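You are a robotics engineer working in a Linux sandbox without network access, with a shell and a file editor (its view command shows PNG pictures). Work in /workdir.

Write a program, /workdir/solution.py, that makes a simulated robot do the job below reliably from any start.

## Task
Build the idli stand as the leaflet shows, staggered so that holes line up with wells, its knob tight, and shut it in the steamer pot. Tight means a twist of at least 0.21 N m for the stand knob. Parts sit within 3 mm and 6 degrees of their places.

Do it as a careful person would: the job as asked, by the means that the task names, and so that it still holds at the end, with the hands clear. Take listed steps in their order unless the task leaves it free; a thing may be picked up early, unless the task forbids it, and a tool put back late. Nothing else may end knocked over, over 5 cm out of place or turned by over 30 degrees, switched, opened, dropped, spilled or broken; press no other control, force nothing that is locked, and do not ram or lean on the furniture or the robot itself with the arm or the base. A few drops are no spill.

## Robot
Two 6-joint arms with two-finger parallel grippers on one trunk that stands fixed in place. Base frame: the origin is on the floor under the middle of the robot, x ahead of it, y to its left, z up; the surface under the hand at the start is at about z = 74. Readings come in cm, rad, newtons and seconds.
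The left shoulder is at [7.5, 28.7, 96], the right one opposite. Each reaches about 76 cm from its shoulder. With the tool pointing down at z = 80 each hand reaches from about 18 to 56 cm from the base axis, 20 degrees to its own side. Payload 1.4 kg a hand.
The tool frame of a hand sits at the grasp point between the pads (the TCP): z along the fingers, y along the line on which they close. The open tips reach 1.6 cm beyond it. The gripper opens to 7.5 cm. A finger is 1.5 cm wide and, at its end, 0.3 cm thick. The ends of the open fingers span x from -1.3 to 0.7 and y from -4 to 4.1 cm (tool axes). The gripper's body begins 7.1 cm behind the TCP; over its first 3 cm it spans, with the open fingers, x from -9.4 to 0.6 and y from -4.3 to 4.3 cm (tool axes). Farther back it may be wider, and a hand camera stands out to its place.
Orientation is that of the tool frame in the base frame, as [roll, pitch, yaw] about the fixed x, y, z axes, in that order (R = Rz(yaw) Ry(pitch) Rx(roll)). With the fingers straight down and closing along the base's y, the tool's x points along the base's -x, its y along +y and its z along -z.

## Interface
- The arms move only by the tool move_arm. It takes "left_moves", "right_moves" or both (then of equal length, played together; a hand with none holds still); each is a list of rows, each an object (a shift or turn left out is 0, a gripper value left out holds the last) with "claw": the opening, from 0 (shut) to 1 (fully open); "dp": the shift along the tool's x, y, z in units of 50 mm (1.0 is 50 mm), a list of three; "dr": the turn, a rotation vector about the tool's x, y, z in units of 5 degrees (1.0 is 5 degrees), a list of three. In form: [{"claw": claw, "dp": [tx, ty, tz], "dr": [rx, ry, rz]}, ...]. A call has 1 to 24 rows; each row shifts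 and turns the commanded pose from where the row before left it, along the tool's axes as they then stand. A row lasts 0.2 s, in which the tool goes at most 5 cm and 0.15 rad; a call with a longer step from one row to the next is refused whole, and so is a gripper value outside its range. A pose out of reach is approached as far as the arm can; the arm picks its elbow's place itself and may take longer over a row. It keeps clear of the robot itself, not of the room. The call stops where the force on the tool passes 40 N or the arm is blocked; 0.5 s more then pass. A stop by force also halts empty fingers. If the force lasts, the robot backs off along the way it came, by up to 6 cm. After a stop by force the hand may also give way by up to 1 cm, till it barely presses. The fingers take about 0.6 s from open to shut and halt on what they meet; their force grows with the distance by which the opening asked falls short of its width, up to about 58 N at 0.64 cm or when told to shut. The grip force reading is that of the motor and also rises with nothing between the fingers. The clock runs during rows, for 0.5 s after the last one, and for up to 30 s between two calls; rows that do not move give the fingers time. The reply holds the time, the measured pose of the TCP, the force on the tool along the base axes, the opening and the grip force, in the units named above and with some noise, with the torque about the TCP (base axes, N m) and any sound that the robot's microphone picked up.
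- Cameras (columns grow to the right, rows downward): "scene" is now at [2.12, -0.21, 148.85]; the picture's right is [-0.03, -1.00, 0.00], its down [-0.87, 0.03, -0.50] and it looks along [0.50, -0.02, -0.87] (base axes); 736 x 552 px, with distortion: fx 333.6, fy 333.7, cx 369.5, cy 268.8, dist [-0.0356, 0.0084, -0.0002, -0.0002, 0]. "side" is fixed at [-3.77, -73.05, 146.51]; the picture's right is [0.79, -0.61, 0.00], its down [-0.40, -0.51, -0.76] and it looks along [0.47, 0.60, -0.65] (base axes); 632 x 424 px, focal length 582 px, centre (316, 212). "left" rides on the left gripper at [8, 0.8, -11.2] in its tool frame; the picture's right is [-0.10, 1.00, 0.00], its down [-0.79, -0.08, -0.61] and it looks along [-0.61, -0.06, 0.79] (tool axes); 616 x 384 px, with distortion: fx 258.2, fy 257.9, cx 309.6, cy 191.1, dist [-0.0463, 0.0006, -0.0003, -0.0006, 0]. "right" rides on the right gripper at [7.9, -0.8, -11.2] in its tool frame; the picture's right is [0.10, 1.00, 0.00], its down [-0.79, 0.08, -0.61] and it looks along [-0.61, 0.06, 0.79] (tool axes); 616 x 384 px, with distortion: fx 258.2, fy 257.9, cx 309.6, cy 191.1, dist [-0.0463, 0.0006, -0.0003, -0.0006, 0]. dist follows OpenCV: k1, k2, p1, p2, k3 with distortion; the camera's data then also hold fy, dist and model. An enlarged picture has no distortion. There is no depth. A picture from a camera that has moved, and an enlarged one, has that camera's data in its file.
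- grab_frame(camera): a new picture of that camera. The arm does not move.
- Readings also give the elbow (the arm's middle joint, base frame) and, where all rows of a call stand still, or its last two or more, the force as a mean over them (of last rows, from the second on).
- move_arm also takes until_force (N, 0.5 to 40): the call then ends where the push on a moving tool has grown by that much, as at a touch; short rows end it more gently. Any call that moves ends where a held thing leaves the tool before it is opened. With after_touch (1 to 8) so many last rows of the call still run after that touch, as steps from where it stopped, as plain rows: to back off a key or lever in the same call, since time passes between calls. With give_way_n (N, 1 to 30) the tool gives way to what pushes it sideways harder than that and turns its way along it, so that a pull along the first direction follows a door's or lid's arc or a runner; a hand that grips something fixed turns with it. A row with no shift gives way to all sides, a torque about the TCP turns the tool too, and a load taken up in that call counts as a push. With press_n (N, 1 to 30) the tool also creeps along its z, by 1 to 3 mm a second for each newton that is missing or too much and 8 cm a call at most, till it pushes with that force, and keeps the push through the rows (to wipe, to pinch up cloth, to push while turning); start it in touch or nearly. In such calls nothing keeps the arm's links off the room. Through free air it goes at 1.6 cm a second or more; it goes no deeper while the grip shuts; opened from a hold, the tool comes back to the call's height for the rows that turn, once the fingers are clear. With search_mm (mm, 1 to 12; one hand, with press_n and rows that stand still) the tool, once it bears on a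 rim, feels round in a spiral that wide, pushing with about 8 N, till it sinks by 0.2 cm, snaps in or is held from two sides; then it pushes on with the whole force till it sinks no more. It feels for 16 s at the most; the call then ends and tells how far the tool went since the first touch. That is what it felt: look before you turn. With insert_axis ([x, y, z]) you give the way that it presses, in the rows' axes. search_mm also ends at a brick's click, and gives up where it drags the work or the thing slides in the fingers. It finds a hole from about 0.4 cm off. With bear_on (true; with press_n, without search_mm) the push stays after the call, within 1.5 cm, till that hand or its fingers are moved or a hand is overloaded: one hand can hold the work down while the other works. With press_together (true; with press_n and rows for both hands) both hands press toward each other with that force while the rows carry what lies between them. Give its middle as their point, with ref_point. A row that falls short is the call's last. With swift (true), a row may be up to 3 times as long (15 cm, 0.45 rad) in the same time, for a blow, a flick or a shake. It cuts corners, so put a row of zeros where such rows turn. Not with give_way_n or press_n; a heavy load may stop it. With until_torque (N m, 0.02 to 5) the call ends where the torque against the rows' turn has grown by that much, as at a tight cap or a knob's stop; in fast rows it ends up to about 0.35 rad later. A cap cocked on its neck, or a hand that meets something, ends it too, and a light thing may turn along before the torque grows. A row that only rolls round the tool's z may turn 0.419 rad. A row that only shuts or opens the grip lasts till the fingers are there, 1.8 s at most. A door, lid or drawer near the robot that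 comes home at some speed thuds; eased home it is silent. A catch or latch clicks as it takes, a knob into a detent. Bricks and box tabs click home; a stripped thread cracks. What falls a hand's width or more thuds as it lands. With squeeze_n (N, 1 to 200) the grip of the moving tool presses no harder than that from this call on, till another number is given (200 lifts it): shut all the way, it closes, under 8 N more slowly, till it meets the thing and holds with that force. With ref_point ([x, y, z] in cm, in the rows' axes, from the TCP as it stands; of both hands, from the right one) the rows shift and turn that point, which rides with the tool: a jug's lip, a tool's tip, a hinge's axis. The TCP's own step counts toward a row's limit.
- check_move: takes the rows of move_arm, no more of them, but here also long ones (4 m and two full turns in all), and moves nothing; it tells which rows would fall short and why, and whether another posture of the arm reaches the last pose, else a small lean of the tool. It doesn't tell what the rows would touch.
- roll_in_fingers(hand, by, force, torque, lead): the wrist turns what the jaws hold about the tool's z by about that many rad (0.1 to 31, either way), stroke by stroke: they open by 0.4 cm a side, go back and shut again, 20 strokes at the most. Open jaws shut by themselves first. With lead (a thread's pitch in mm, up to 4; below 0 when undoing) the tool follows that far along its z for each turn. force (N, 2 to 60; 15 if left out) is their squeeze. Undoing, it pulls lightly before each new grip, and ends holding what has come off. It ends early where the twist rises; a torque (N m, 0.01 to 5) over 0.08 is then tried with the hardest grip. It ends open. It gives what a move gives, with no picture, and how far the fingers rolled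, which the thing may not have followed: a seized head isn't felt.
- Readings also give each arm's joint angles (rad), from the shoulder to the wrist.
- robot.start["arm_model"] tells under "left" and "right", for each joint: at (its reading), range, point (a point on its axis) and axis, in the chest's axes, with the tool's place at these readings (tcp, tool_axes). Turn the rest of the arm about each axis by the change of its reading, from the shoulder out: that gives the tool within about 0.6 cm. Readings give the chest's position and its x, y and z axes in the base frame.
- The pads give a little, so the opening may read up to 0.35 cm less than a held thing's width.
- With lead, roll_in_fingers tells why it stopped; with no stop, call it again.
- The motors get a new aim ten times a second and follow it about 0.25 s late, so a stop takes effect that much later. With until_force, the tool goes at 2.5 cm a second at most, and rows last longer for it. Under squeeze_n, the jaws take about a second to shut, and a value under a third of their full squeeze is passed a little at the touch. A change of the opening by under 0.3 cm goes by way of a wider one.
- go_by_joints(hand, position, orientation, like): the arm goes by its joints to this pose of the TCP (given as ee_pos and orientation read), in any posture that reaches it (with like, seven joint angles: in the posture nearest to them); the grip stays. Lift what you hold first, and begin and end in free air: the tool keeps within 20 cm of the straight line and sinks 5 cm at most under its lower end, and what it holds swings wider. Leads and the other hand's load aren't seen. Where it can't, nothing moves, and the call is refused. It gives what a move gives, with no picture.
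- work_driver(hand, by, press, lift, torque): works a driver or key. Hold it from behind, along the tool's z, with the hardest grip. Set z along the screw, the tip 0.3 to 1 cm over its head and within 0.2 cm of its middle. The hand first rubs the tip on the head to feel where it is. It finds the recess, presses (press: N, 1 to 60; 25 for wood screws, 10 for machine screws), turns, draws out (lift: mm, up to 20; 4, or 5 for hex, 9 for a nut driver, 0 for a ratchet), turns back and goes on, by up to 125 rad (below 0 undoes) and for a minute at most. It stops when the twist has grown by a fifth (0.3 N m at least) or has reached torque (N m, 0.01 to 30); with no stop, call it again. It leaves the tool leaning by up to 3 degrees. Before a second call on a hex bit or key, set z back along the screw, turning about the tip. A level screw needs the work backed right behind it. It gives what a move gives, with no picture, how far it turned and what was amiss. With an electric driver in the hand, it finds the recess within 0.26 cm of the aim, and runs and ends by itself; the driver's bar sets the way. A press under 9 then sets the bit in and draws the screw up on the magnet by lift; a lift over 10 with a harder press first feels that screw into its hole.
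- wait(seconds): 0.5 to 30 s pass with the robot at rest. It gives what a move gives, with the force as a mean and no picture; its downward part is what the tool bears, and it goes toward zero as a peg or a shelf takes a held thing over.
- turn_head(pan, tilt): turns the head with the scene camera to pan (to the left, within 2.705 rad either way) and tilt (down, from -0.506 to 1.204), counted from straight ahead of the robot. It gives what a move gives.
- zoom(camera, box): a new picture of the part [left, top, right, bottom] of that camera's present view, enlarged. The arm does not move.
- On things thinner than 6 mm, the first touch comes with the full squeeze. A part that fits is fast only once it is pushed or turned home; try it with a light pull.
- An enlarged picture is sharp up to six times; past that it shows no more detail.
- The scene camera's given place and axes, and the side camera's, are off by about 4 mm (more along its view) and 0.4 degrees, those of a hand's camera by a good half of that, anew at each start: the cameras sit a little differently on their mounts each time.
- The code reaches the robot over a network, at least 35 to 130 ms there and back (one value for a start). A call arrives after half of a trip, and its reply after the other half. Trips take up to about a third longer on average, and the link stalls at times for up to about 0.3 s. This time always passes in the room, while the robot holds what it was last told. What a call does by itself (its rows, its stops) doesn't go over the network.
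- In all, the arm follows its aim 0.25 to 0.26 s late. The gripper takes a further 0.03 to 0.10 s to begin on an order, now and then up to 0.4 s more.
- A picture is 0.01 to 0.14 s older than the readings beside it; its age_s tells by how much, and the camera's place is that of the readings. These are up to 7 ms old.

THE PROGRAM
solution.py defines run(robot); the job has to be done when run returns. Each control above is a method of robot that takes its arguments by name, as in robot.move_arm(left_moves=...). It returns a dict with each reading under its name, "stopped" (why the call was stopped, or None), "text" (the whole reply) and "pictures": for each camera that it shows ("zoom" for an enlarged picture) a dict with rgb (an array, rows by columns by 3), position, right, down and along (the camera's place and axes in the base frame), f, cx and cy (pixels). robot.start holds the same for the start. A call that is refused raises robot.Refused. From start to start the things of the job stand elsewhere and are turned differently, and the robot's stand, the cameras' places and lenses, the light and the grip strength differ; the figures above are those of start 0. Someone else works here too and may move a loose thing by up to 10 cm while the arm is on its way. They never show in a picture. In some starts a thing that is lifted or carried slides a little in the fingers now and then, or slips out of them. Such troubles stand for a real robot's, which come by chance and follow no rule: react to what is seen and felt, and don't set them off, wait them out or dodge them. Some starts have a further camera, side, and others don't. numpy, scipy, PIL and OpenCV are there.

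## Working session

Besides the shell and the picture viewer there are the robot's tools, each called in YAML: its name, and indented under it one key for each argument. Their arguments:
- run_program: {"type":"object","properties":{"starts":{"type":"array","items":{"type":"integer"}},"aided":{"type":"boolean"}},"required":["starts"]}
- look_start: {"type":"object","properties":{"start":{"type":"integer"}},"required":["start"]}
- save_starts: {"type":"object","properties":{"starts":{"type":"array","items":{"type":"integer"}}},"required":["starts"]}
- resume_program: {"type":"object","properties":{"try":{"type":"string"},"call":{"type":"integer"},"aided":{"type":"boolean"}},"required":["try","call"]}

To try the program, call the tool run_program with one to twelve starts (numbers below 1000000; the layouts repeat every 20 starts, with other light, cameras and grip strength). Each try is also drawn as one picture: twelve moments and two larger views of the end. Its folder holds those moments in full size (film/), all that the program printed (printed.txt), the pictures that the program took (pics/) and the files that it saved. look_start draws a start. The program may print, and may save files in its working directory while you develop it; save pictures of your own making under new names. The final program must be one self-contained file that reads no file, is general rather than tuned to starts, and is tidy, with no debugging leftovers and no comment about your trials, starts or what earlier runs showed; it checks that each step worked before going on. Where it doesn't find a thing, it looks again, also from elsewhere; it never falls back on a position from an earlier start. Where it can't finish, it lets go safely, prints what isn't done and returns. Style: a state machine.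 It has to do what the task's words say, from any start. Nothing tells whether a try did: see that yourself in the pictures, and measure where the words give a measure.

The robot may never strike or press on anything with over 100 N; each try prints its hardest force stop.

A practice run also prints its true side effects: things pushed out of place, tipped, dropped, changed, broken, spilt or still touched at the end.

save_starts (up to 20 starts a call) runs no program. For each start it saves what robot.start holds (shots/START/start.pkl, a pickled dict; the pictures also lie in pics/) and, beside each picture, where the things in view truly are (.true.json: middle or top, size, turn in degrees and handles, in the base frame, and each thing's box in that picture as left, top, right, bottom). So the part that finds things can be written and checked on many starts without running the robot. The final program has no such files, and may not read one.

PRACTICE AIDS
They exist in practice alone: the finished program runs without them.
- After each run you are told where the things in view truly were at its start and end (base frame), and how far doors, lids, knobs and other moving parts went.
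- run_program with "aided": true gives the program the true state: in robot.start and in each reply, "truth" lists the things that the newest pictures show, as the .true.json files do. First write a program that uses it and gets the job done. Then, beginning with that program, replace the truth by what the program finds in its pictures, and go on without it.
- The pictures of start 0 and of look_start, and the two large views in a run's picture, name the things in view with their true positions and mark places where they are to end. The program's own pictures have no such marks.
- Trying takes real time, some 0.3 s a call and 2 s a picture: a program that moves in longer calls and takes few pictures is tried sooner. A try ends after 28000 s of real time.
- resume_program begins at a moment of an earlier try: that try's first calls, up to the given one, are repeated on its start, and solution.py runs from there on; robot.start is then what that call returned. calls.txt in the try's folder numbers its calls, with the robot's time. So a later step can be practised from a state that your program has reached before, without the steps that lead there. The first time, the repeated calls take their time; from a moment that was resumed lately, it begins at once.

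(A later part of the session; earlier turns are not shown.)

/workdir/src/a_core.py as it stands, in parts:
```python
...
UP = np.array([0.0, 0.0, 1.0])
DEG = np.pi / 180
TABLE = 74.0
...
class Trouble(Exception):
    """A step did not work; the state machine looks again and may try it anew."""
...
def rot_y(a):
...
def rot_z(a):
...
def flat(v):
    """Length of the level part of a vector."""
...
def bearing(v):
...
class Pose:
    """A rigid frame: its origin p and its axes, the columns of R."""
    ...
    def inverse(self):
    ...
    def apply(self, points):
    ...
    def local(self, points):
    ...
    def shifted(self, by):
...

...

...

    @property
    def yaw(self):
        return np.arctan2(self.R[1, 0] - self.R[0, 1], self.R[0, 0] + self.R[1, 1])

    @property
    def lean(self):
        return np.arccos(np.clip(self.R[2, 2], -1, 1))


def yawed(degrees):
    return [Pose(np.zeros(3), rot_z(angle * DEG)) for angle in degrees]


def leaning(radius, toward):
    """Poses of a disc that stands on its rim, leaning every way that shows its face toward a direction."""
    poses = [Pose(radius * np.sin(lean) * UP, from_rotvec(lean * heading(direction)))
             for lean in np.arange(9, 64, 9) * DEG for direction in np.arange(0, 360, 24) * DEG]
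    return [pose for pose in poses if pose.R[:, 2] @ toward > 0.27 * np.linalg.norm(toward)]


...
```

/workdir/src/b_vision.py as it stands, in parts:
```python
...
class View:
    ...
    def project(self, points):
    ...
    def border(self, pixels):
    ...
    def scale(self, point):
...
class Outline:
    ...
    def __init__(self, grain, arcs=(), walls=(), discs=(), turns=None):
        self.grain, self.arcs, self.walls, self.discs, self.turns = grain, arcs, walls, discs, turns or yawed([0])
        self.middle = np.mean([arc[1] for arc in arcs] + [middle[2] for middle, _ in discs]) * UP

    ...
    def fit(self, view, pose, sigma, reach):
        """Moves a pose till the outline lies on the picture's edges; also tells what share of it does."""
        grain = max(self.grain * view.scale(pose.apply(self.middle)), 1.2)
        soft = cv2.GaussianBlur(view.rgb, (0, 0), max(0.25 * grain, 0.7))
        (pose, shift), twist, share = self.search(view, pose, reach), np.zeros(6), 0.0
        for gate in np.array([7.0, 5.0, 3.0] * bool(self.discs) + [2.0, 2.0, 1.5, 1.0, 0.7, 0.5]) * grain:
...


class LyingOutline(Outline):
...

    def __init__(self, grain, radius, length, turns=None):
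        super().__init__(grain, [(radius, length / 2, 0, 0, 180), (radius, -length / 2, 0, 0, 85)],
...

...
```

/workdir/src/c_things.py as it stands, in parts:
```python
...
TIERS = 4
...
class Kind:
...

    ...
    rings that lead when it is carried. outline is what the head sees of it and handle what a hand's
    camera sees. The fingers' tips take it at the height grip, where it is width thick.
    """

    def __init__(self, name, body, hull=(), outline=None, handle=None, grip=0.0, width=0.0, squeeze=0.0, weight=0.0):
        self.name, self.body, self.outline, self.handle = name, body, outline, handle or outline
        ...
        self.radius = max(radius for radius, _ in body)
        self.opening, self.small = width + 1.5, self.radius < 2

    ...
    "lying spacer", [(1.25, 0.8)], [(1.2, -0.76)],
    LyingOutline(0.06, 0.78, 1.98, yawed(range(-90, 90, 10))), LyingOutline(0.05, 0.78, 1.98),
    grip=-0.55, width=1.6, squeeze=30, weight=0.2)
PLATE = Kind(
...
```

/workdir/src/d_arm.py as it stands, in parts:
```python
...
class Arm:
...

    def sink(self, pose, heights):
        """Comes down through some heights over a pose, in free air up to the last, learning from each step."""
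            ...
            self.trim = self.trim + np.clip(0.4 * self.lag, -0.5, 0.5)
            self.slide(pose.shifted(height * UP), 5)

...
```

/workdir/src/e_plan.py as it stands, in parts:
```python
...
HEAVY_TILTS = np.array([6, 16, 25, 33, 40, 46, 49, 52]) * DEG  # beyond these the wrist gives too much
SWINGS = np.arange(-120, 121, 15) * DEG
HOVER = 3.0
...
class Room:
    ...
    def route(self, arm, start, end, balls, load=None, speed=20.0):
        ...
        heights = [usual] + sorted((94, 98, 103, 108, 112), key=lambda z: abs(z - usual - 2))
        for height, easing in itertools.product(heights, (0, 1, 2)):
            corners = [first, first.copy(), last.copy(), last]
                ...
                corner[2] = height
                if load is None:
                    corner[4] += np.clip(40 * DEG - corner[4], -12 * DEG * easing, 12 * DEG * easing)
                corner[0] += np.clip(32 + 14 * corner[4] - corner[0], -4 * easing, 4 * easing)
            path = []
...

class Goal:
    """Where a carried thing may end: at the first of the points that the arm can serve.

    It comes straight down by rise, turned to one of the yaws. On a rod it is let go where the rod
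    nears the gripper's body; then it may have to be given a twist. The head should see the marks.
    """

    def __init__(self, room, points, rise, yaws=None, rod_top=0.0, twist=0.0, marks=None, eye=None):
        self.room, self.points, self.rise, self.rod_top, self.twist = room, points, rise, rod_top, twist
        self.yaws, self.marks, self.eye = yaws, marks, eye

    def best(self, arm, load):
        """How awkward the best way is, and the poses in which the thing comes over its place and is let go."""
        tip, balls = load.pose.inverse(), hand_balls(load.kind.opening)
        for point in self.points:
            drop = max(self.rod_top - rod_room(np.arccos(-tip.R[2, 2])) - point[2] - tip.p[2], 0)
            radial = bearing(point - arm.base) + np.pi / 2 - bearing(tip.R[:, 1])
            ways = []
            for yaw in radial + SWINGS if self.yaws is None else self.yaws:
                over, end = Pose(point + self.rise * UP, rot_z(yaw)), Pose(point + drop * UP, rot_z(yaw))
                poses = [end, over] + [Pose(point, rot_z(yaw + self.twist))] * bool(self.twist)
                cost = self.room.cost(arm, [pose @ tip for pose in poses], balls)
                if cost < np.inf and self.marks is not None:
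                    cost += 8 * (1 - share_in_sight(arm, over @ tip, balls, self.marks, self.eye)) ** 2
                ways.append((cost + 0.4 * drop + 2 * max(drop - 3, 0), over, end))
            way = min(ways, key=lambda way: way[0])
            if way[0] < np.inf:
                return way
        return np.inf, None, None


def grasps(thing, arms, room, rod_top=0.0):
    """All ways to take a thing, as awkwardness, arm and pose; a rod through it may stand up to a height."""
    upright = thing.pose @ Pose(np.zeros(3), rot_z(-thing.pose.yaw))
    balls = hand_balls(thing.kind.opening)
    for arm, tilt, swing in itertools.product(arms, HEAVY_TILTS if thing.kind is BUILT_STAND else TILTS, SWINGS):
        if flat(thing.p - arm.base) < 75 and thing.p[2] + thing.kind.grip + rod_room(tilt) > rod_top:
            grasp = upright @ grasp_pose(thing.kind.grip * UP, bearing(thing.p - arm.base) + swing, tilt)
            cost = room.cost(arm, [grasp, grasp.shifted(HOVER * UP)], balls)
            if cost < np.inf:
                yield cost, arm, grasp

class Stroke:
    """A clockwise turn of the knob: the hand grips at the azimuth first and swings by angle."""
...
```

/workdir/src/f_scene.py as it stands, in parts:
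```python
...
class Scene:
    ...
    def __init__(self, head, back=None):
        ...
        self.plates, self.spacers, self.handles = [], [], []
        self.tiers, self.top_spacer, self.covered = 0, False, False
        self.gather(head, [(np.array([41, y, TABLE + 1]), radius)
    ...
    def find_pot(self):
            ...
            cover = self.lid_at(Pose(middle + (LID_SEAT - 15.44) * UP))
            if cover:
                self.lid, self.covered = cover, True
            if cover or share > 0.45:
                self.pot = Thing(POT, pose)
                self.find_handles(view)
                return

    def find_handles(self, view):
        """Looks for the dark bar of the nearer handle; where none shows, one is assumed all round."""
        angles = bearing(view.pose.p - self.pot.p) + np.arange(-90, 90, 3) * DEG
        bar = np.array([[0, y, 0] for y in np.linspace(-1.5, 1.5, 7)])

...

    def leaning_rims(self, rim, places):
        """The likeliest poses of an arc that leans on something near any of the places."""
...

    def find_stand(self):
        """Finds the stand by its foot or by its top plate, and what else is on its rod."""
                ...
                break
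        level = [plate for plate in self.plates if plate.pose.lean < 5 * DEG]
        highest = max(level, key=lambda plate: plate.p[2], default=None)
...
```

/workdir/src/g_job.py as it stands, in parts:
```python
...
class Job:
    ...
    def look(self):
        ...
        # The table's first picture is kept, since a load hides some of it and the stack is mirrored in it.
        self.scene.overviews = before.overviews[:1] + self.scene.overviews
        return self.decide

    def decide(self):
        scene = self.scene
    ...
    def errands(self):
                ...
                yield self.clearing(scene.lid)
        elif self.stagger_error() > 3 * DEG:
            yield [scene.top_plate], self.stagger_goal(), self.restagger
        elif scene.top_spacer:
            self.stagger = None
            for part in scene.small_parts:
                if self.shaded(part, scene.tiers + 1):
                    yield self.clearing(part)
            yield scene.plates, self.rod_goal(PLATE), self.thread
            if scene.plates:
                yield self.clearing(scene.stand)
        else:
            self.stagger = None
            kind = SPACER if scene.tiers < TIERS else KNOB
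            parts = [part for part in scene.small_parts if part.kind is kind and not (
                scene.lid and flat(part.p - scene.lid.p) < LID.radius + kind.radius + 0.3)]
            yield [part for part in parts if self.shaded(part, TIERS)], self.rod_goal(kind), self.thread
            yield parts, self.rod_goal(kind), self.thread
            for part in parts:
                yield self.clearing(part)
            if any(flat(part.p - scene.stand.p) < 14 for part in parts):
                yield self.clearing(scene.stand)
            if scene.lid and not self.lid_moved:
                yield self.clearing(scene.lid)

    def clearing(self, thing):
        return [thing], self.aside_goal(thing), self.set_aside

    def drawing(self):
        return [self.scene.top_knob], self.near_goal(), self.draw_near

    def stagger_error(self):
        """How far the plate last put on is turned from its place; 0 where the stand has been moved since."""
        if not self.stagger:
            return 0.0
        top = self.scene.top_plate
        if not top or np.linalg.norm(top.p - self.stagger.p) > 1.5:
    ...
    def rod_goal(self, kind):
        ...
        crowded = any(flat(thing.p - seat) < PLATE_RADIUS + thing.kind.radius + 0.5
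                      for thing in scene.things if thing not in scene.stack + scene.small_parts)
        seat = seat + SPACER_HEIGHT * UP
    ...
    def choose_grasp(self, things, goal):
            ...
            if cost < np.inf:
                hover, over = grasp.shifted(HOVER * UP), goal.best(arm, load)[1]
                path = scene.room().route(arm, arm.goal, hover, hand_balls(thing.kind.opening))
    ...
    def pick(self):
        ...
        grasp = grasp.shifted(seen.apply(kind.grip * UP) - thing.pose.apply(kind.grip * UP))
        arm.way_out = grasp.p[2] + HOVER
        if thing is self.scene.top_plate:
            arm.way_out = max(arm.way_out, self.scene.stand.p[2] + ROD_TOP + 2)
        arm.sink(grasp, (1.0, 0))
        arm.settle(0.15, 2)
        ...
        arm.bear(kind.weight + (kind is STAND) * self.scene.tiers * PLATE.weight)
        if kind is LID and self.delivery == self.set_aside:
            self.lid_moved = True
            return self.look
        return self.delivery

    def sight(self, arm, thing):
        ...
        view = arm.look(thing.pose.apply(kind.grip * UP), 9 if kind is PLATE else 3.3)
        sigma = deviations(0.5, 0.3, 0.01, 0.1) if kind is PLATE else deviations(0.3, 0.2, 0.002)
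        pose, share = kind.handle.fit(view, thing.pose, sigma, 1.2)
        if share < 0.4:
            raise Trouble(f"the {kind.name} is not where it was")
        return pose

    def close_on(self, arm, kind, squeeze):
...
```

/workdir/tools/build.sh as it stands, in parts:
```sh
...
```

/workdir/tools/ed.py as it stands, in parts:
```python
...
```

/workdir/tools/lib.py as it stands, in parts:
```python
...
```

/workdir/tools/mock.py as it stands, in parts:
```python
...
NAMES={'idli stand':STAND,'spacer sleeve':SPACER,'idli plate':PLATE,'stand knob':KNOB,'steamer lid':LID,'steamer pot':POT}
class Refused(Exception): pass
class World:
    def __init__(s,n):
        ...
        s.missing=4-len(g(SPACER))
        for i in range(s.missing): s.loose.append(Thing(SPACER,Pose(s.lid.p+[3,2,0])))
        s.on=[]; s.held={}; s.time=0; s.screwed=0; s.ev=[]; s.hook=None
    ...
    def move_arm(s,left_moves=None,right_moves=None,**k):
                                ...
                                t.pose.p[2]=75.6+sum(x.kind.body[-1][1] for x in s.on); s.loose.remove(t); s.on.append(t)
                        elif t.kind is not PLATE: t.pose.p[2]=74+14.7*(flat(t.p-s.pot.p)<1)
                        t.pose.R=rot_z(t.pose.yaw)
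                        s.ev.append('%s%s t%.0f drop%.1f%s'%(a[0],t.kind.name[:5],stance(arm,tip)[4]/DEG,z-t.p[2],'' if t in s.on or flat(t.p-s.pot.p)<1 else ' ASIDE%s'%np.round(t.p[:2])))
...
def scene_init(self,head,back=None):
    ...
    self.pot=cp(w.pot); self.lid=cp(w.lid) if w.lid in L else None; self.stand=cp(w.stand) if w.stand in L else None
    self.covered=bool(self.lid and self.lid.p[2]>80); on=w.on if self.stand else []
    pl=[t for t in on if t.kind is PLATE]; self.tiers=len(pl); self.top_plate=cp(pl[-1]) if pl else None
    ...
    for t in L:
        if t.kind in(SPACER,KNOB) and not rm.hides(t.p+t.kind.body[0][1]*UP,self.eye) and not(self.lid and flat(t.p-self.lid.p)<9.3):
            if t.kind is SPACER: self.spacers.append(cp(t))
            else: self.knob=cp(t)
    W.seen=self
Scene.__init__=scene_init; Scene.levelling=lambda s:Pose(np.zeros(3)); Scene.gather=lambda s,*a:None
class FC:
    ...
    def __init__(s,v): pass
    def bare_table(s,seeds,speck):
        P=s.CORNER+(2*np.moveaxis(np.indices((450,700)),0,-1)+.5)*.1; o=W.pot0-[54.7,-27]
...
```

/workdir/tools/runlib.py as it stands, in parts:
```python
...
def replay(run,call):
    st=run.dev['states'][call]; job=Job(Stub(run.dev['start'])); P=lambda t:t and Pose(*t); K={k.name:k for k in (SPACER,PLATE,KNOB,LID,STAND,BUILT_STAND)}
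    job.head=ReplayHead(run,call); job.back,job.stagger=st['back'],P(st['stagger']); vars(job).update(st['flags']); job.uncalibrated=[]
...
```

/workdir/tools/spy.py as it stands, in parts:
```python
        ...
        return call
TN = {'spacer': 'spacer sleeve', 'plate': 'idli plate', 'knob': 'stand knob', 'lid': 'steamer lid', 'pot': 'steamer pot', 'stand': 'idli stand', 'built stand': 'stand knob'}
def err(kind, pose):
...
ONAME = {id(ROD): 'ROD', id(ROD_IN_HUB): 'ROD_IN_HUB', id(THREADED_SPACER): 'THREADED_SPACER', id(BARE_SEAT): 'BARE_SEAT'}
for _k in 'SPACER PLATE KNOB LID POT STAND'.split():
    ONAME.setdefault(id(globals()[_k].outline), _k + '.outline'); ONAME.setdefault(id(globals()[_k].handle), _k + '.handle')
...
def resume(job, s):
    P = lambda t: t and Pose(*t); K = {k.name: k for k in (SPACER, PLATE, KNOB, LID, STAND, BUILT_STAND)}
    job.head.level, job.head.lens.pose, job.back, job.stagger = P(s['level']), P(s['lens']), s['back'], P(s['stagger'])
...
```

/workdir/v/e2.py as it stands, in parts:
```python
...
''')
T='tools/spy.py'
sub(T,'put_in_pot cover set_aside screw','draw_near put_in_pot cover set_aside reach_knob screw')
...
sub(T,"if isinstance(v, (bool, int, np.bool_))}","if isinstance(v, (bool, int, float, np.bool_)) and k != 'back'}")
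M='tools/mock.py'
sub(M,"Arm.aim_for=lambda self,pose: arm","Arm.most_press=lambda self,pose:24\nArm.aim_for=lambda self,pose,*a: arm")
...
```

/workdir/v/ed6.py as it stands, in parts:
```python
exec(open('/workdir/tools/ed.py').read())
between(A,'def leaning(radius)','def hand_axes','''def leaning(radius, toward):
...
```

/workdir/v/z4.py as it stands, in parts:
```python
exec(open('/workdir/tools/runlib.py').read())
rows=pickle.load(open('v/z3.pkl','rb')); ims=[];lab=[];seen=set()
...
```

```bash
cd /workdir && cat > v/ed7.py <<'EOF'
exec(open('/workdir/tools/ed.py').read())
# vision
sub(F,'plate.pose.lean < 5 * DEG]','plate.pose.lean < 12 * DEG]')
between(F,'    def leaning_rims','    def find_stand','''    def leaning_rims(self, rim, places, most):
        """The likeliest poses of an arc that leans, by an angle at most, on something near any of the places."""
        leads, known = [], [thing.p for thing in self.plates + self.stack]
        for place in places:
            view = max(self.chart.views[1:], key=lambda view: view.border(view.project(place)))
            outline = Outline(0.25, [rim], turns=leaning(rim[0], most, self.eye - place))
            leads.append(outline.fit(view, Pose(place), deviations(5, 0.8, 0.15), 4.8))
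        for pose, _ in sorted(leads, key=lambda lead: -lead[1])[:20]:
            sight = (pose.p - self.eye) / np.linalg.norm(pose.p - self.eye)
            if pose.lean < most and all(np.linalg.norm(np.cross(sight, pose.p - point)) > 1.0 for point in known):
                known.append(pose.p)
                yield pose

    def find_fallen(self):
        """Looks for the lid askew on the pot, and for a missing lid or plate that leans on something."""
        table = [np.array([x, y, TABLE]) for x in np.arange(23, self.back - 3, 8) for y in range(-60, 45, 8)]
        aloft = [place + (POT_RIM - 2.5) * UP for place in table if not self.pot or flat(place - self.pot.p) < 10]
        for places, most in ((aloft, 25 * DEG), (table, 70 * DEG)):
            if not self.lid:
                leads = self.leaning_rims((9.05, 0.8, 0, 0, 130), places, most)
                self.lid = next(filter(None, (self.lid_at(lead, deviations(1, 1, 0.1)) for lead in leads)), None)
        if self.covered and not self.pot:
            self.pot = Thing(POT, Pose(np.r_[self.lid.p[:2], TABLE]))
            self.find_handles()
        if not self.covered and len(self.plates) + self.tiers < TIERS:
            leads = self.leaning_rims((7.6, 0.1, 0, 0, 180), table, 70 * DEG)
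            self.plates += itertools.islice(filter(None, map(self.plate_at, leads)), 1)

''')
sub(A,'''def leaning(radius, toward):
    """Poses of a disc that stands on its rim, leaning every way that shows its face toward a direction."""''','''def leaning(radius, most, toward):
    """Poses of a disc that stands on its rim, leaning up to an angle every way that shows its face toward a direction."""''')
sub(A,'np.arange(9, 64, 9) * DEG for','np.arange(9 * DEG, most, 9 * DEG) for')
sub(F,'self.tiers, self.top_spacer, self.covered = 0, False, False','self.tiers, self.top_spacer = 0, False')
sub(F,'''            if cover:
                self.lid, self.covered = cover, True
            if cover or share > 0.45:
                self.pot = Thing(POT, pose)
                self.find_handles(view)
                return

    def find_handles(self, view):
        """Looks for the dark bar of the nearer handle; where none shows, one is assumed all round."""
''','''            if cover or share > 0.45:
                self.pot, self.lid = Thing(POT, pose), cover or self.lid
                self.find_handles()
                return

    def find_handles(self):
        """Looks for the dark bar of the nearer handle; where none shows, one is assumed all round."""
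        view = self.close(self.pot.p + POT_RIM * UP, 11.5)
''')
sub(F,'''    @property
    def potted(self):''','''    @property
    def covered(self):
        return bool(self.lid and self.lid.p[2] > TABLE + POT_RIM - 3.5)

    @property
    def potted(self):''')
sub(F,'''    @property
    def stack(self):''','''    @property
    def free_plates(self):
        """The loose plates that lie under no other."""
        def under(plate, other):
            between = (plate.p + other.p) / 2
            return flat(plate.p - other.p) < 2 * PLATE_RADIUS and other.pose.local(between)[2] < plate.pose.local(between)[2]

        others = [thing for thing in self.things if thing.kind is PLATE]
        return [plate for plate in self.plates if not any(under(plate, other) for other in others)]

    @property
    def stack(self):''')

# planning
sub(E,'SWINGS = np','LYING_TILTS = np.array([-32, -24, -14, 6, 20, 33, 40, 47]) * DEG\nSWINGS = np')
sub(E,'''        for height, easing in itertools.product(heights, (0, 1, 2)):''','''        level = load is not None and np.ptp(load, axis=0).max() > 4
        for easing, height in sorted(itertools.product((0, 1, 2, 4, 6), heights),
                                     key=lambda pair: (pair[0] > 2, heights.index(pair[1]))):''')
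sub(E,'''                if load is None:
                    corner[4]''','''                if not level:
                    corner[4]''')
sub(E,'-4 * easing, 4 * easing)','-4 * min(easing, 2), 4 * min(easing, 2))')
between(E,'class Goal:','class Stroke:','''class Goal:
    """Where a carried thing may end: at the first of the points that the arm can serve.

    It comes straight down by rise, turned to one of the yaws. On a rod it is let go where the rod
    nears the gripper's body; then it may have to be given a twist. The head should see the marks.
    """

    def __init__(self, room, points, rise, yaws=None, rod_top=0.0, twist=0.0, marks=None, eye=None):
        self.room, self.points, self.rise, self.rod_top, self.twist = room, points, rise, rod_top, twist
        self.yaws, self.marks, self.eye = yaws, marks, eye

    @staticmethod
    def postures(kind):
        """How a thing may be put down, each with its awkwardness; a lying spacer is stood on an end if it can be."""
        yield 20.0 * (kind is LYING_SPACER), Pose(np.zeros(3))
        for lean in np.array([5, 12, 20]) * DEG if kind is LYING_SPACER else []:
            for way in (-1, 1):
                yield 3 * lean, Pose((np.cos(lean) + 0.8 * np.sin(lean) - 0.76) * UP, rot_y(way * (np.pi / 2 - lean)))

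    def best(self, arm, load):
        """How awkward the best way is, and the poses in which the thing comes over its place and is let go."""
        tip, balls = load.pose.inverse(), hand_balls(load.kind.opening)
        for point in self.points:
            drop = max(self.rod_top - rod_room(np.arccos(-tip.R[2, 2])) - point[2] - tip.p[2], 0)
            radial = bearing(point - arm.base) + np.pi / 2 - bearing(tip.R[:, 1])
            ways = []
            for yaw, (cost, posture) in itertools.product(radial + SWINGS if self.yaws is None else self.yaws,
                                                          self.postures(load.kind)):
                over, end = (Pose(point + height * UP, rot_z(yaw)) @ posture for height in (self.rise, drop))
                poses = [end, over] + [Pose(point, rot_z(yaw + self.twist))] * bool(self.twist)
                cost += self.room.cost(arm, [pose @ tip for pose in poses], balls)
                if cost < np.inf and self.marks is not None:
                    cost += 8 * (1 - share_in_sight(arm, over @ tip, balls, self.marks, self.eye)) ** 2
                ways.append((cost + 0.4 * drop + 2 * max(drop - 3, 0), over, end))
            way = min(ways, key=lambda way: way[0])
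            if way[0] < np.inf:
                return way
        return np.inf, None, None


def hovering(thing, grasp):
    """The pose from which the fingers come down on a thing."""
    return grasp.shifted(HOVER * thing.pose.R[:, 2])


def grasps(thing, arms, room, rod_top=0.0):
    """All ways to take a thing, as awkwardness, arm and pose; a rod through it may stand up to a height."""
    kind, balls = thing.kind, hand_balls(thing.kind.opening)
    upright = thing.pose @ Pose(np.zeros(3), rot_z(-thing.pose.yaw))
    for arm in arms:
        azimuths = thing.pose.yaw + np.array([0, np.pi]) if kind is LYING_SPACER else bearing(thing.p - arm.base) + SWINGS
        for tilt, azimuth in itertools.product({BUILT_STAND: HEAVY_TILTS, LYING_SPACER: LYING_TILTS}.get(kind, TILTS), azimuths):
            if flat(thing.p - arm.base) < 75 and thing.p[2] + kind.grip + rod_room(tilt) > rod_top:
                grasp = upright @ grasp_pose(kind.grip * UP, azimuth, tilt)
                cost = room.cost(arm, [grasp, hovering(thing, grasp)], balls)
                if cost < np.inf:
                    yield cost, arm, grasp


''')
sub(C,'self.opening, self.small = width + 1.5, self.radius < 2','self.opening, self.small = width + slack, self.radius < 2')
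sub(C,'squeeze=0.0, weight=0.0):','squeeze=0.0, weight=0.0,\n                 slack=1.5):')
sub(C,"The fingers' tips take it at the height grip, where it is width thick.","The fingers' tips take it at the height grip, where it is width thick; they open\n    wider by slack.")
sub(C,'grip=-0.55, width=1.6, squeeze=30, weight=0.2)','grip=-0.6, width=1.6, squeeze=30, weight=0.2, slack=2.2)')
sub(D,'''    def sink(self, pose, heights):''','''    def sink(self, pose, heights, axis=UP):''')
sub(D,'self.slide(pose.shifted(height * UP), 5)','self.slide(pose.shifted(height * axis), 5)')

# job
sub(G,'''        self.scene.overviews = before.overviews[:1] + self.scene.overviews
''','''        self.scene.overviews = before.overviews[:1] + self.scene.overviews
        if not self.carrier:
            self.scene.find_fallen()
''')
between(G,'        elif self.stagger_error() > 3','    def clearing(','''        elif self.stagger_error() > 3 * DEG:
            yield [scene.top_plate], self.stagger_goal(), self.restagger
        else:
            self.stagger = None
            yield from (self.clearing(part) for part in scene.spacers if part.kind is LYING_SPACER)
            yield from self.plate_errands() if scene.top_spacer else self.small_errands()

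    def plate_errands(self):
        """A plate that leans on something or crowds the stand goes first."""
        scene, goal = self.scene, self.rod_goal(PLATE)
        yield from (self.clearing(part) for part in scene.small_parts if self.shaded(part, scene.tiers + 1))
        close = [plate for plate in scene.plates if flat(plate.p - scene.stand.p) < 2 * PLATE_RADIUS + 0.5]
        yield [plate for plate in scene.free_plates if plate.pose.lean > 7 * DEG], goal, self.thread
        if len(close) < 2:
            yield [plate for plate in scene.free_plates if plate in close or not close], goal, self.thread
        if scene.plates:
            yield self.clearing(scene.stand)
        yield scene.free_plates, goal, self.thread

    def small_errands(self):
        """A spacer that the plates would hide goes first."""
        scene = self.scene
        kind = SPACER if scene.tiers < TIERS else KNOB
        goal, wanted = self.rod_goal(kind), scene.spacers if kind is SPACER else scene.small_parts
        parts = [part for part in wanted if part.kind is kind and not (
            scene.lid and flat(part.p - scene.lid.p) < LID.radius + kind.radius + 0.3)]
        yield [part for part in parts if self.shaded(part, TIERS)], goal, self.thread
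        yield parts, goal, self.thread
        yield from (self.clearing(part) for part in parts)
        if any(flat(part.p - scene.stand.p) < 14 for part in wanted):
            yield self.clearing(scene.stand)
        if scene.lid and not self.lid_moved:
            yield self.clearing(scene.lid)

''')
sub(G,'if thing not in scene.stack + scene.small_parts)','if thing not in scene.stack + scene.small_parts + scene.plates)')
sub(G,'''hover, over = grasp.shifted(HOVER * UP), goal.best(arm, load)[1]''','''hover, over = hovering(thing, grasp), goal.best(arm, load)[1]''')
sub(G,'''        arm.way_out = grasp.p[2] + HOVER
        if thing''','''        arm.way_out = grasp.p[2] + HOVER + kind.radius * np.sin(seen.lean)
        if thing''')
sub(G,'arm.sink(grasp, (1.0, 0))','arm.sink(grasp, (1.0, 0), seen.R[:, 2])')
sub(G,'''        if kind is LID and self.delivery == self.set_aside:
            self.lid_moved = True
            return self.look
        return self.delivery''','''        self.lid_moved |= kind is LID
        uncovers = kind is LID and (self.scene.covered or self.delivery == self.set_aside)
        return self.look if uncovers else self.delivery''')
sub(G,'''        pose, share = kind.handle.fit(view, thing.pose, sigma, 1.2)''','''        doubt = np.sin(thing.pose.lean) * deviations(1, 1, 0.1)
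        pose, share = kind.handle.fit(view, thing.pose, sigma + doubt, 1.2 + doubt[0])''')
sub(G,"deviations(0.3, 0.2, 0.002)\n","deviations(0.3, 0.2, 0.002, 0.05)\n")
# dev tools
sub('tools/spy.py',"TN = {'spacer'","TN = {'lying spacer': 'spacer sleeve', 'spacer'")
sub('tools/spy.py',"'SPACER PLATE KNOB LID POT STAND'","'SPACER LYING_SPACER PLATE KNOB LID POT STAND'")
sub('tools/spy.py',"for k in (SPACER, PLATE","for k in (LYING_SPACER, SPACER, PLATE")
sub('tools/runlib.py',"for k in (SPACER,PLATE","for k in (LYING_SPACER,SPACER,PLATE")
EOF
python3 v/ed7.py && tools/build.sh && python3 v/y8.py
```

```text
91/155 [40.1 -0.9 75.4] 4.9s [11] 3 0 [] lid (array([ 28.5, -50.2,  73.9]), 0) False
91/184 [ 36.4 -50.5  77.5] 4.6s [2] 3 0 [(array([ 36.6, -50. ,  77.5]), 27)] lid (array([ 28. , -50.3,  74. ]), 0) False
91/304 [ 44.3 -38.1  93.2] 0.2s [2] 2 0 [] lid (array([ 44.2, -38.3,  89.3]), 11) True
97/272 [ 42.9 -48.3  83.1] 5.6s [6] 4 0 [] lid (array([ 45.3, -46.4,  80.5]), 54) False
81/256 [ 26.7 -59.3  77.8] 5.8s [21] 4 0 [] lid None False
64 [47.6  4.9 77.1] 5.5s [2] 3 1 [(array([47.8,  4.4, 76.7]), 19)] lid (array([ 39.2, -50.8,  73.9]), 0) False
```

```bash
cd /workdir && cat > v/ed8.py <<'EOF'
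exec(open('/workdir/tools/ed.py').read())
sub(G,"deviations(0.3, 0.2, 0.002, 0.05)\n","deviations(0.3, 0.2, 0.002, 0.1)\n")
sub(G,'''            raise Trouble(f"the {kind.name} is not where it was")
        return pose
''','''            raise Trouble(f"the {kind.name} is not where it was")
        return Pose(pose.p, thing.pose.R) if kind is LYING_SPACER else pose  # the fingers will turn that one
''')
sub(B,'''        grain = max(self.grain * view.scale(pose.apply(self.middle)), 1.2)
''','''        grain = max(self.grain * view.scale(pose.apply(self.middle)), 1.2)
        sigma = sigma if self.shows_yaw else np.r_[sigma[:5], 1e-3]
''')
sub(B,'''        self.middle = np.mean(''','''        self.shows_yaw = bool(discs or turns)
        self.middle = np.mean(''')
sub(C,'''LyingOutline(0.05, 0.78, 1.98),''','''LyingOutline(0.05, 0.78, 1.98, yawed([-8, 0, 8])),''')
sub(B,'def __init__(self, grain, radius, length, turns=None):','def __init__(self, grain, radius, length, turns):')
M='tools/mock.py'
sub(M,"self.covered=bool(self.lid and self.lid.p[2]>80); on=","on=")
sub(M,"Scene.gather=lambda s,*a:None","Scene.gather=lambda s,*a:None; Scene.find_fallen=lambda s:None")
sub(M,"def bare_table(s,seeds,speck)","def bare_table(s,seeds)")
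sub(M,"if t.kind in(SPACER,KNOB) and not rm.hides(t.p+t.kind.body[0][1]*UP","if t.kind.small and not rm.hides(t.p+t.kind.body[0][1]*UP")
sub(M,"if t.kind is SPACER: self.spacers.append(cp(t))","if t.kind is not KNOB: self.spacers.append(cp(t))")
sub(M,"""                        elif t.kind is not PLATE: t.pose.p[2]=74+14.7*(flat(t.p-s.pot.p)<1)
""","""                        elif t.kind is LYING_SPACER:
                            if abs(t.pose.R[2,0])>.8: t.kind=SPACER; t.pose=Pose([*t.p[:2],74]); s.ev.append('STOOD')
                        elif t.kind is not PLATE: t.pose.p[2]=74+14.7*(flat(t.p-s.pot.p)<1)
                        else: t.pose.p[2]=75.4
""")
sub(M,"s.loose.append(Thing(SPACER,Pose(s.lid.p+[3,2,0])))","s.loose.append(Thing(LYING_SPACER,Pose(s.lid.p+[3,2,.76],rot_z(LY))) if n==13 else Thing(SPACER,Pose(s.lid.p+[3,2,0])))")
sub(M,"class Refused","LY=43*DEG\nclass Refused")
EOF
python3 v/ed8.py && tools/build.sh && (timeout 560 python3 tools/mock.py 13 3 0 4 5 6 7 > v/m1.out 2>&1 & timeout 560 python3 tools/mock.py 19 9 10 14 16 12 2 > v/m2.out 2>&1; wait; cat v/m1.out v/m2.out)
```

```text
13  sim 782 cpu 8 stroke ('r', 160, 25) rlid t6 drop-0.1 ASIDE[ 49. -55.] | STOOD | rspace t-38 drop1.0 ASIDE[ 33. -39.] | rspace t47 drop2.8 | rplate t47 drop1.5 | rspace t47 drop0.1 | lplate t40 drop0.1 | rspace t25 drop0.1 | lplate t40 drop0.1 | rspace t47 drop0.1 | lplate t40 drop0.1 | rknob t25 drop0.7 | rstand t40 drop-0.0 | rlid t33 drop-0.0 | >The stand is built, its knob is tight and it is shut in the pot.
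3  sim 902 cpu 10 stroke ('l', 180, 16) lspace t47 drop2.8 | lplate t47 drop1.5 | lspace t47 drop0.1 | lplate t40 drop0.1 | rspace t33 drop0.1 | lplate t33 drop0.1 | rlid t6 drop-0.1 ASIDE[ 50. -39.] | rspace t40 drop0.1 | lplate t33 drop0.1 | lknob t47 drop0.7 | lstand t25 drop-0.0 ASIDE[41.  3.] | lstand t71 drop-0.0 ASIDE[40.  0.] | lstand t71 drop-0.0 ASIDE[39. -3.] | lstand t71 drop-0.0 ASIDE[38. -6.] | >Looking again: the next part can't be found or reached. | >Looking again: the next part can't be found or reached. | >Looking again: the next part can't be found or reached. | >Not done: setting the stand in the pot, shutting the pot.
0  sim 731 cpu 6 stroke ('r', 180, 6) rspace t47 drop2.8 | lplate t47 drop1.5 | rspace t47 drop0.1 | lplate t40 drop0.1 | rspace t40 drop0.1 | lplate t33 drop0.1 | lspace t33 drop0.1 | lplate t33 drop0.1 | rknob t33 drop0.7 | rstand t25 drop-0.0 ASIDE[37. -1.] | rstand t40 drop-0.0 | rlid t33 drop-0.0 | >The stand is built, its knob is tight and it is shut in the pot.
4  sim 737 cpu 6 stroke ('r', 160, 16) rlid t16 drop-0.1 ASIDE[ 45. -51.] | rspace t47 drop2.8 | rplate t47 drop1.5 | rspace t47 drop0.1 | lplate t47 drop0.1 | rspace t16 drop0.1 | lplate t25 drop0.1 | rspace t47 drop0.1 | lplate t25 drop0.1 | lknob t33 drop0.7 | rstand t40 drop-0.0 | rlid t25 drop-0.0 | >The stand is built, its knob is tight and it is shut in the pot.
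5  sim 734 cpu 6 stroke ('l', 180, 6) lspace t47 drop2.8 | lplate t47 drop1.5 | lspace t47 drop0.1 | lplate t40 drop0.1 | lspace t40 drop0.1 | lplate t40 drop0.1 | lspace t40 drop0.1 | lplate t40 drop0.1 | rknob t47 drop0.7 | lstand t40 drop-0.0 ASIDE[36.  0.] | rstand t40 drop-0.0 | rlid t33 drop-0.0 | >The stand is built, its knob is tight and it is shut in the pot.
6  sim 725 cpu 6 stroke ('r', 180, 16) rspace t47 drop2.8 | rplate t47 drop1.5 | rspace t47 drop0.1 | rplate t40 drop0.1 | rspace t33 drop0.1 | rplate t40 drop0.1 | rspace t25 drop0.1 | lplate t47 drop0.1 | rknob t33 drop0.7 | rstand t25 drop-0.0 ASIDE[ 46. -15.] | rstand t40 drop-0.0 | rlid t40 drop-0.0 | >The stand is built, its knob is tight and it is shut in the pot.
7  sim 742 cpu 6 stroke ('r', 180, 6) rspace t47 drop2.8 | rplate t47 drop1.5 | rspace t47 drop0.1 | lplate t40 drop0.1 | rspace t40 drop0.1 | lplate t40 drop0.1 | rspace t47 drop0.1 | lplate t40 drop0.1 | rknob t47 drop0.7 | rstand t33 drop-0.0 ASIDE[37. -1.] | rstand t40 drop-0.0 | rlid t33 drop-0.0 | >The stand is built, its knob is tight and it is shut in the pot.
19  sim 739 cpu 7 stroke ('r', 160, 16) rlid t6 drop-0.1 ASIDE[ 45. -56.] | rspace t47 drop2.8 | rplate t47 drop1.5 | rspace t47 drop0.1 | lplate t40 drop0.1 | rspace t40 drop0.1 | lplate t40 drop0.1 | rspace t25 drop0.1 | rplate t47 drop0.1 | rknob t33 drop0.7 | rstand t40 drop-0.0 | rlid t25 drop-0.0 | >The stand is built, its knob is tight and it is shut in the pot.
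9  sim 731 cpu 7 stroke ('r', 180, 16) rspace t47 drop2.8 | rplate t47 drop1.5 | rspace t47 drop0.1 | lplate t40 drop0.1 | lspace t40 drop0.1 | lplate t33 drop0.1 | lspace t33 drop0.1 | lplate t25 drop0.1 | lknob t40 drop0.7 | lstand t25 drop-0.0 ASIDE[42. -4.] | rstand t40 drop-0.0 | rlid t25 drop-0.0 | >The stand is built, its knob is tight and it is shut in the pot.
10  sim 767 cpu 8 stroke ('r', 180, 6) lspace t47 drop2.8 | lplate t47 drop1.5 | lspace t47 drop0.1 | lplate t40 drop0.1 | lspace t40 drop0.1 | lplate t33 drop0.1 | rspace t25 drop0.1 | lplate t33 drop0.1 | rlid t6 drop-0.1 ASIDE[ 42. -44.] | rknob t33 drop0.7 | lstand t33 drop-0.0 ASIDE[37. -1.] | rstand t40 drop-0.0 | rlid t33 drop-0.0 | >The stand is built, its knob is tight and it is shut in the pot.
14  sim 730 cpu 6 stroke ('l', 180, 6) lspace t47 drop2.8 | lplate t47 drop1.5 | lspace t47 drop0.1 | lplate t40 drop0.1 | lspace t40 drop0.1 | lplate t25 drop0.1 | lspace t25 drop0.1 | lplate t33 drop0.1 | lknob t33 drop0.7 | lstand t25 drop-0.0 ASIDE[34.  2.] | rstand t46 drop-0.0 | rlid t33 drop-0.0 | >The stand is built, its knob is tight and it is shut in the pot.
16  sim 773 cpu 7 stroke ('l', 180, 6) lspace t47 drop2.8 | lplate t47 drop1.5 | lspace t47 drop0.1 | lplate t40 drop0.1 | lspace t40 drop0.1 | lplate t40 drop0.1 | rlid t-4 drop-0.1 ASIDE[ 42. -39.] | rspace t40 drop0.1 | lplate t40 drop0.1 | lknob t47 drop0.7 | lstand t40 drop-0.0 ASIDE[32.  4.] | rstand t46 drop-0.0 | rlid t33 drop-0.0 | >The stand is built, its knob is tight and it is shut in the pot.
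12  sim 733 cpu 7 stroke ('l', 180, 6) rlid t6 drop-0.1 ASIDE[ 38. -35.] | lspace t47 drop2.8 | lplate t47 drop1.5 | lspace t47 drop0.1 | lplate t40 drop0.1 | rspace t25 drop0.1 | lplate t16 drop0.1 | lspace t25 drop0.1 | lplate t25 drop0.1 | rknob t47 drop0.7 | rstand t46 drop-0.0 | rlid t40 drop-0.0 | >The stand is built, its knob is tight and it is shut in the pot.
2  sim 702 cpu 5 stroke ('r', 180, 16) rspace t47 drop2.8 | rplate t47 drop1.5 | rspace t47 drop0.1 | rplate t40 drop0.1 | rspace t33 drop0.1 | rplate t33 drop0.1 | rspace t25 drop0.1 | lplate t47 drop0.1 | rknob t40 drop0.7 | rstand t40 drop-0.0 | rlid t25 drop-0.0 | >The stand is built, its knob is tight and it is shut in the pot.
```

```bash
cd /workdir && grep -n "built stand\|put_in_pot\|recover\|  !" runs/022_start63/log.txt runs/019_start43/log.txt | cut -c1-200 | tail -20; cat > v/z8.py <<'EOF'
exec(open('/workdir/tools/lib.py').read())
class S: pass
for n in range(20):
    s=S(); s.start=pickle.load(open(f'shots/{n}/start.pkl','rb')); arm=Arm(s,'right')
    T=json.load(open(glob.glob(f'shots/{n}/pics/*scene.true.json')[0]))['things']; pot=[t for t in T if t['name']=='steamer pot'][0]['centre']
    out=[]
    for tilt in (33,40,46,49,52,55,58,63):
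        m=[max(arm.margin(grasp_pose(np.array([*pot[:2],74.4+KNOB_SEAT+1.9+r]),bearing(np.array(pot)-arm.base)+sw,tilt*DEG)) for sw in SWINGS) for r in (0,17.3,16)]
        out.append('%d:%.2f/%.2f'%(tilt,m[1],m[2]))
    print(n,pot[:2],'reach %.1f'%flat(np.array(pot)-arm.base),*out)
EOF
python3 v/z8.py
```

```text
runs/022_start63/log.txt:677:  ! 749 move_arm stopped in row 2 (right hand): the arm was blocked; the commanded pose is now the measured one ['stopped in row 2 (right hand): the arm was blocked; the c
runs/022_start63/log.txt:678:== recover call 749 t 906 real 2518 cpu 68 the right arm was stopped: stopped in row 2 (right hand): the arm was blocked; the commanded pose is now the measured one
runs/022_start63/log.txt:683:== put_in_pot call 765 t 915 real 2583 cpu 70
runs/022_start63/log.txt:725:    built stand [ 62.03 -23.26  89.2 ] right [56.57  6.86 91.1   0.   55.  ] -> put_in_pot
runs/022_start63/log.txt:728:    sight built stand [ 61.89 -23.52  88.87] off [-0.15 -0.26 -0.33] ERR [-0.21 -0.52 -0.33] tilt 0
runs/022_start63/log.txt:734:== put_in_pot call 805 t 966 real 2744 cpu 73
runs/019_start43/log.txt:178:== recover call 300 t 256 real 971 cpu 28 the knob is not where it was
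runs/019_start43/log.txt:188:== recover call 325 t 275 real 1051 cpu 30 the knob is not where it was
runs/019_start43/log.txt:198:== recover call 350 t 294 real 1129 cpu 33 the knob is not where it was
runs/019_start43/log.txt:208:== recover call 375 t 313 real 1207 cpu 35 the knob is not where it was
runs/019_start43/log.txt:368:== recover call 555 t 480 real 1791 cpu 47 the spacer doesn't go onto the rod
runs/019_start43/log.txt:546:  ! 794 move_arm stopped in row 1 (left hand): the arm was blocked; the commanded pose is now the measured one ['stopped in row 1 (left hand): the arm was blocked; the com
runs/019_start43/log.txt:547:== recover call 794 t 758 real 2663 cpu 59 the left arm was stopped: stopped in row 1 (left hand): the arm was blocked; the commanded pose is now the measured one
runs/019_start43/log.txt:626:  ! 899 move_arm stopped in row 1 (left hand): the arm was blocked; the commanded pose is now the measured one ['stopped in row 1 (left hand): the arm was blocked; the com
runs/019_start43/log.txt:627:== recover call 899 t 907 real 3265 cpu 62 the left arm was stopped: stopped in row 1 (left hand): the arm was blocked; the commanded pose is now the measured one
runs/019_start43/log.txt:674:  ! 957 move_arm stopped in row 5 (left hand): the arm was blocked; the commanded pose is now the measured one ['stopped in row 5 (left hand): the arm was blocked; the com
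runs/019_start43/log.txt:675:== recover call 957 t 995 real 3618 cpu 65 the left arm was stopped: stopped in row 5 (left hand): the arm was blocked; the commanded pose is now the measured one
runs/019_start43/log.txt:715:== recover call 1007 t 1058 real 3818 cpu 67 the fingers have not closed on the knob
runs/019_start43/log.txt:718:  ! 1009 move_arm None ["left hand out of reach, approached as far as the arm can: row 1 (row 1: the arm can't take that pose from this posture; short by 1.0 cm and 0.052 
runs/019_start43/log.txt:719:== recover call 1009 t 1060 real 3825 cpu 67 the left arm was stopped: out of reach
0 [54.7, -27.0] reach 48.8 33:-0.21/0.06 40:0.41/0.50 46:0.66/0.72 49:0.76/0.82 52:0.86/0.92 55:0.96/1.02 58:1.06/1.11 63:1.21/1.27
1 [49.7, -37.0] reach 44.3 33:0.27/0.34 40:0.51/0.57 46:0.70/0.76 49:0.80/0.85 52:0.89/0.94 55:0.98/1.03 58:1.07/1.12 63:1.22/1.20
2 [49.7, -37.0] reach 44.3 33:0.27/0.34 40:0.51/0.57 46:0.70/0.76 49:0.79/0.85 52:0.89/0.94 55:0.98/1.03 58:1.07/1.12 63:1.22/1.20
3 [64.7, -22.0] reach 59.2 33:-0.21/-0.21 40:-0.21/-0.21 46:-0.21/-0.21 49:-0.21/-0.21 52:-0.13/0.15 55:0.25/0.37 58:0.44/0.53 63:0.66/0.73
4 [49.7, -27.0] reach 43.8 33:0.28/0.35 40:0.52/0.58 46:0.71/0.76 49:0.80/0.85 52:0.89/0.94 55:0.98/1.03 58:1.07/1.12 63:1.21/1.19
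5 [54.7, -27.0] reach 48.8 33:-0.21/0.05 40:0.41/0.50 46:0.66/0.72 49:0.76/0.82 52:0.86/0.92 55:0.96/1.02 58:1.06/1.11 63:1.21/1.27
6 [54.7, -37.0] reach 49.2 33:-0.21/-0.06 40:0.37/0.48 46:0.65/0.71 49:0.76/0.82 52:0.86/0.92 55:0.96/1.01 58:1.06/1.11 63:1.20/1.25
7 [54.7, -27.0] reach 48.8 33:-0.21/0.06 40:0.41/0.50 46:0.66/0.72 49:0.76/0.82 52:0.86/0.92 55:0.96/1.02 58:1.06/1.11 63:1.21/1.27
8 [44.7, -32.0] reach 38.8 33:0.35/0.41 40:0.55/0.60 46:0.71/0.76 49:0.79/0.84 52:0.87/0.92 55:0.95/1.00 58:1.03/1.08 63:1.10/1.04
9 [49.7, -27.0] reach 43.8 33:0.28/0.35 40:0.52/0.58 46:0.71/0.76 49:0.80/0.85 52:0.89/0.94 55:0.98/1.03 58:1.06/1.12 63:1.21/1.19
10 [54.7, -27.0] reach 48.8 33:-0.21/0.05 40:0.41/0.50 46:0.66/0.72 49:0.76/0.82 52:0.86/0.92 55:0.96/1.02 58:1.06/1.11 63:1.21/1.27
11 [44.7, -37.0] reach 39.3 33:0.35/0.41 40:0.55/0.60 46:0.71/0.76 49:0.79/0.84 52:0.87/0.92 55:0.95/1.01 58:1.04/1.09 63:1.11/1.06
12 [54.7, -17.0] reach 50.4 33:-0.21/-0.21 40:0.24/0.37 46:0.57/0.66 49:0.69/0.77 52:0.81/0.88 55:0.91/0.97 58:1.00/1.06 63:1.14/1.20
13 [54.7, -32.0] reach 48.7 33:-0.21/0.06 40:0.41/0.50 46:0.66/0.72 49:0.76/0.82 52:0.86/0.92 55:0.96/1.02 58:1.06/1.11 63:1.22/1.27
14 [54.7, -22.0] reach 49.3 33:-0.21/-0.12 40:0.36/0.47 46:0.64/0.71 49:0.75/0.81 52:0.86/0.91 55:0.96/1.01 58:1.05/1.11 63:1.19/1.25
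15 [44.7, -37.0] reach 39.3 33:0.35/0.41 40:0.55/0.60 46:0.71/0.76 49:0.79/0.84 52:0.87/0.92 55:0.96/1.01 58:1.04/1.09 63:1.11/1.06
16 [54.7, -22.0] reach 49.4 33:-0.21/-0.12 40:0.36/0.47 46:0.64/0.71 49:0.76/0.81 52:0.86/0.91 55:0.96/1.01 58:1.05/1.11 63:1.19/1.25
17 [54.7, -37.0] reach 49.2 33:-0.21/-0.06 40:0.37/0.48 46:0.65/0.71 49:0.76/0.81 52:0.86/0.92 55:0.96/1.01 58:1.06/1.11 63:1.20/1.25
18 [54.7, -37.0] reach 49.2 33:-0.21/-0.05 40:0.37/0.48 46:0.65/0.71 49:0.76/0.82 52:0.86/0.92 55:0.96/1.01 58:1.06/1.11 63:1.20/1.25
19 [49.7, -32.0] reach 43.7 33:0.28/0.35 40:0.52/0.58 46:0.71/0.76 49:0.80/0.85 52:0.89/0.94 55:0.98/1.03 58:1.06/1.12 63:1.21/1.19
```

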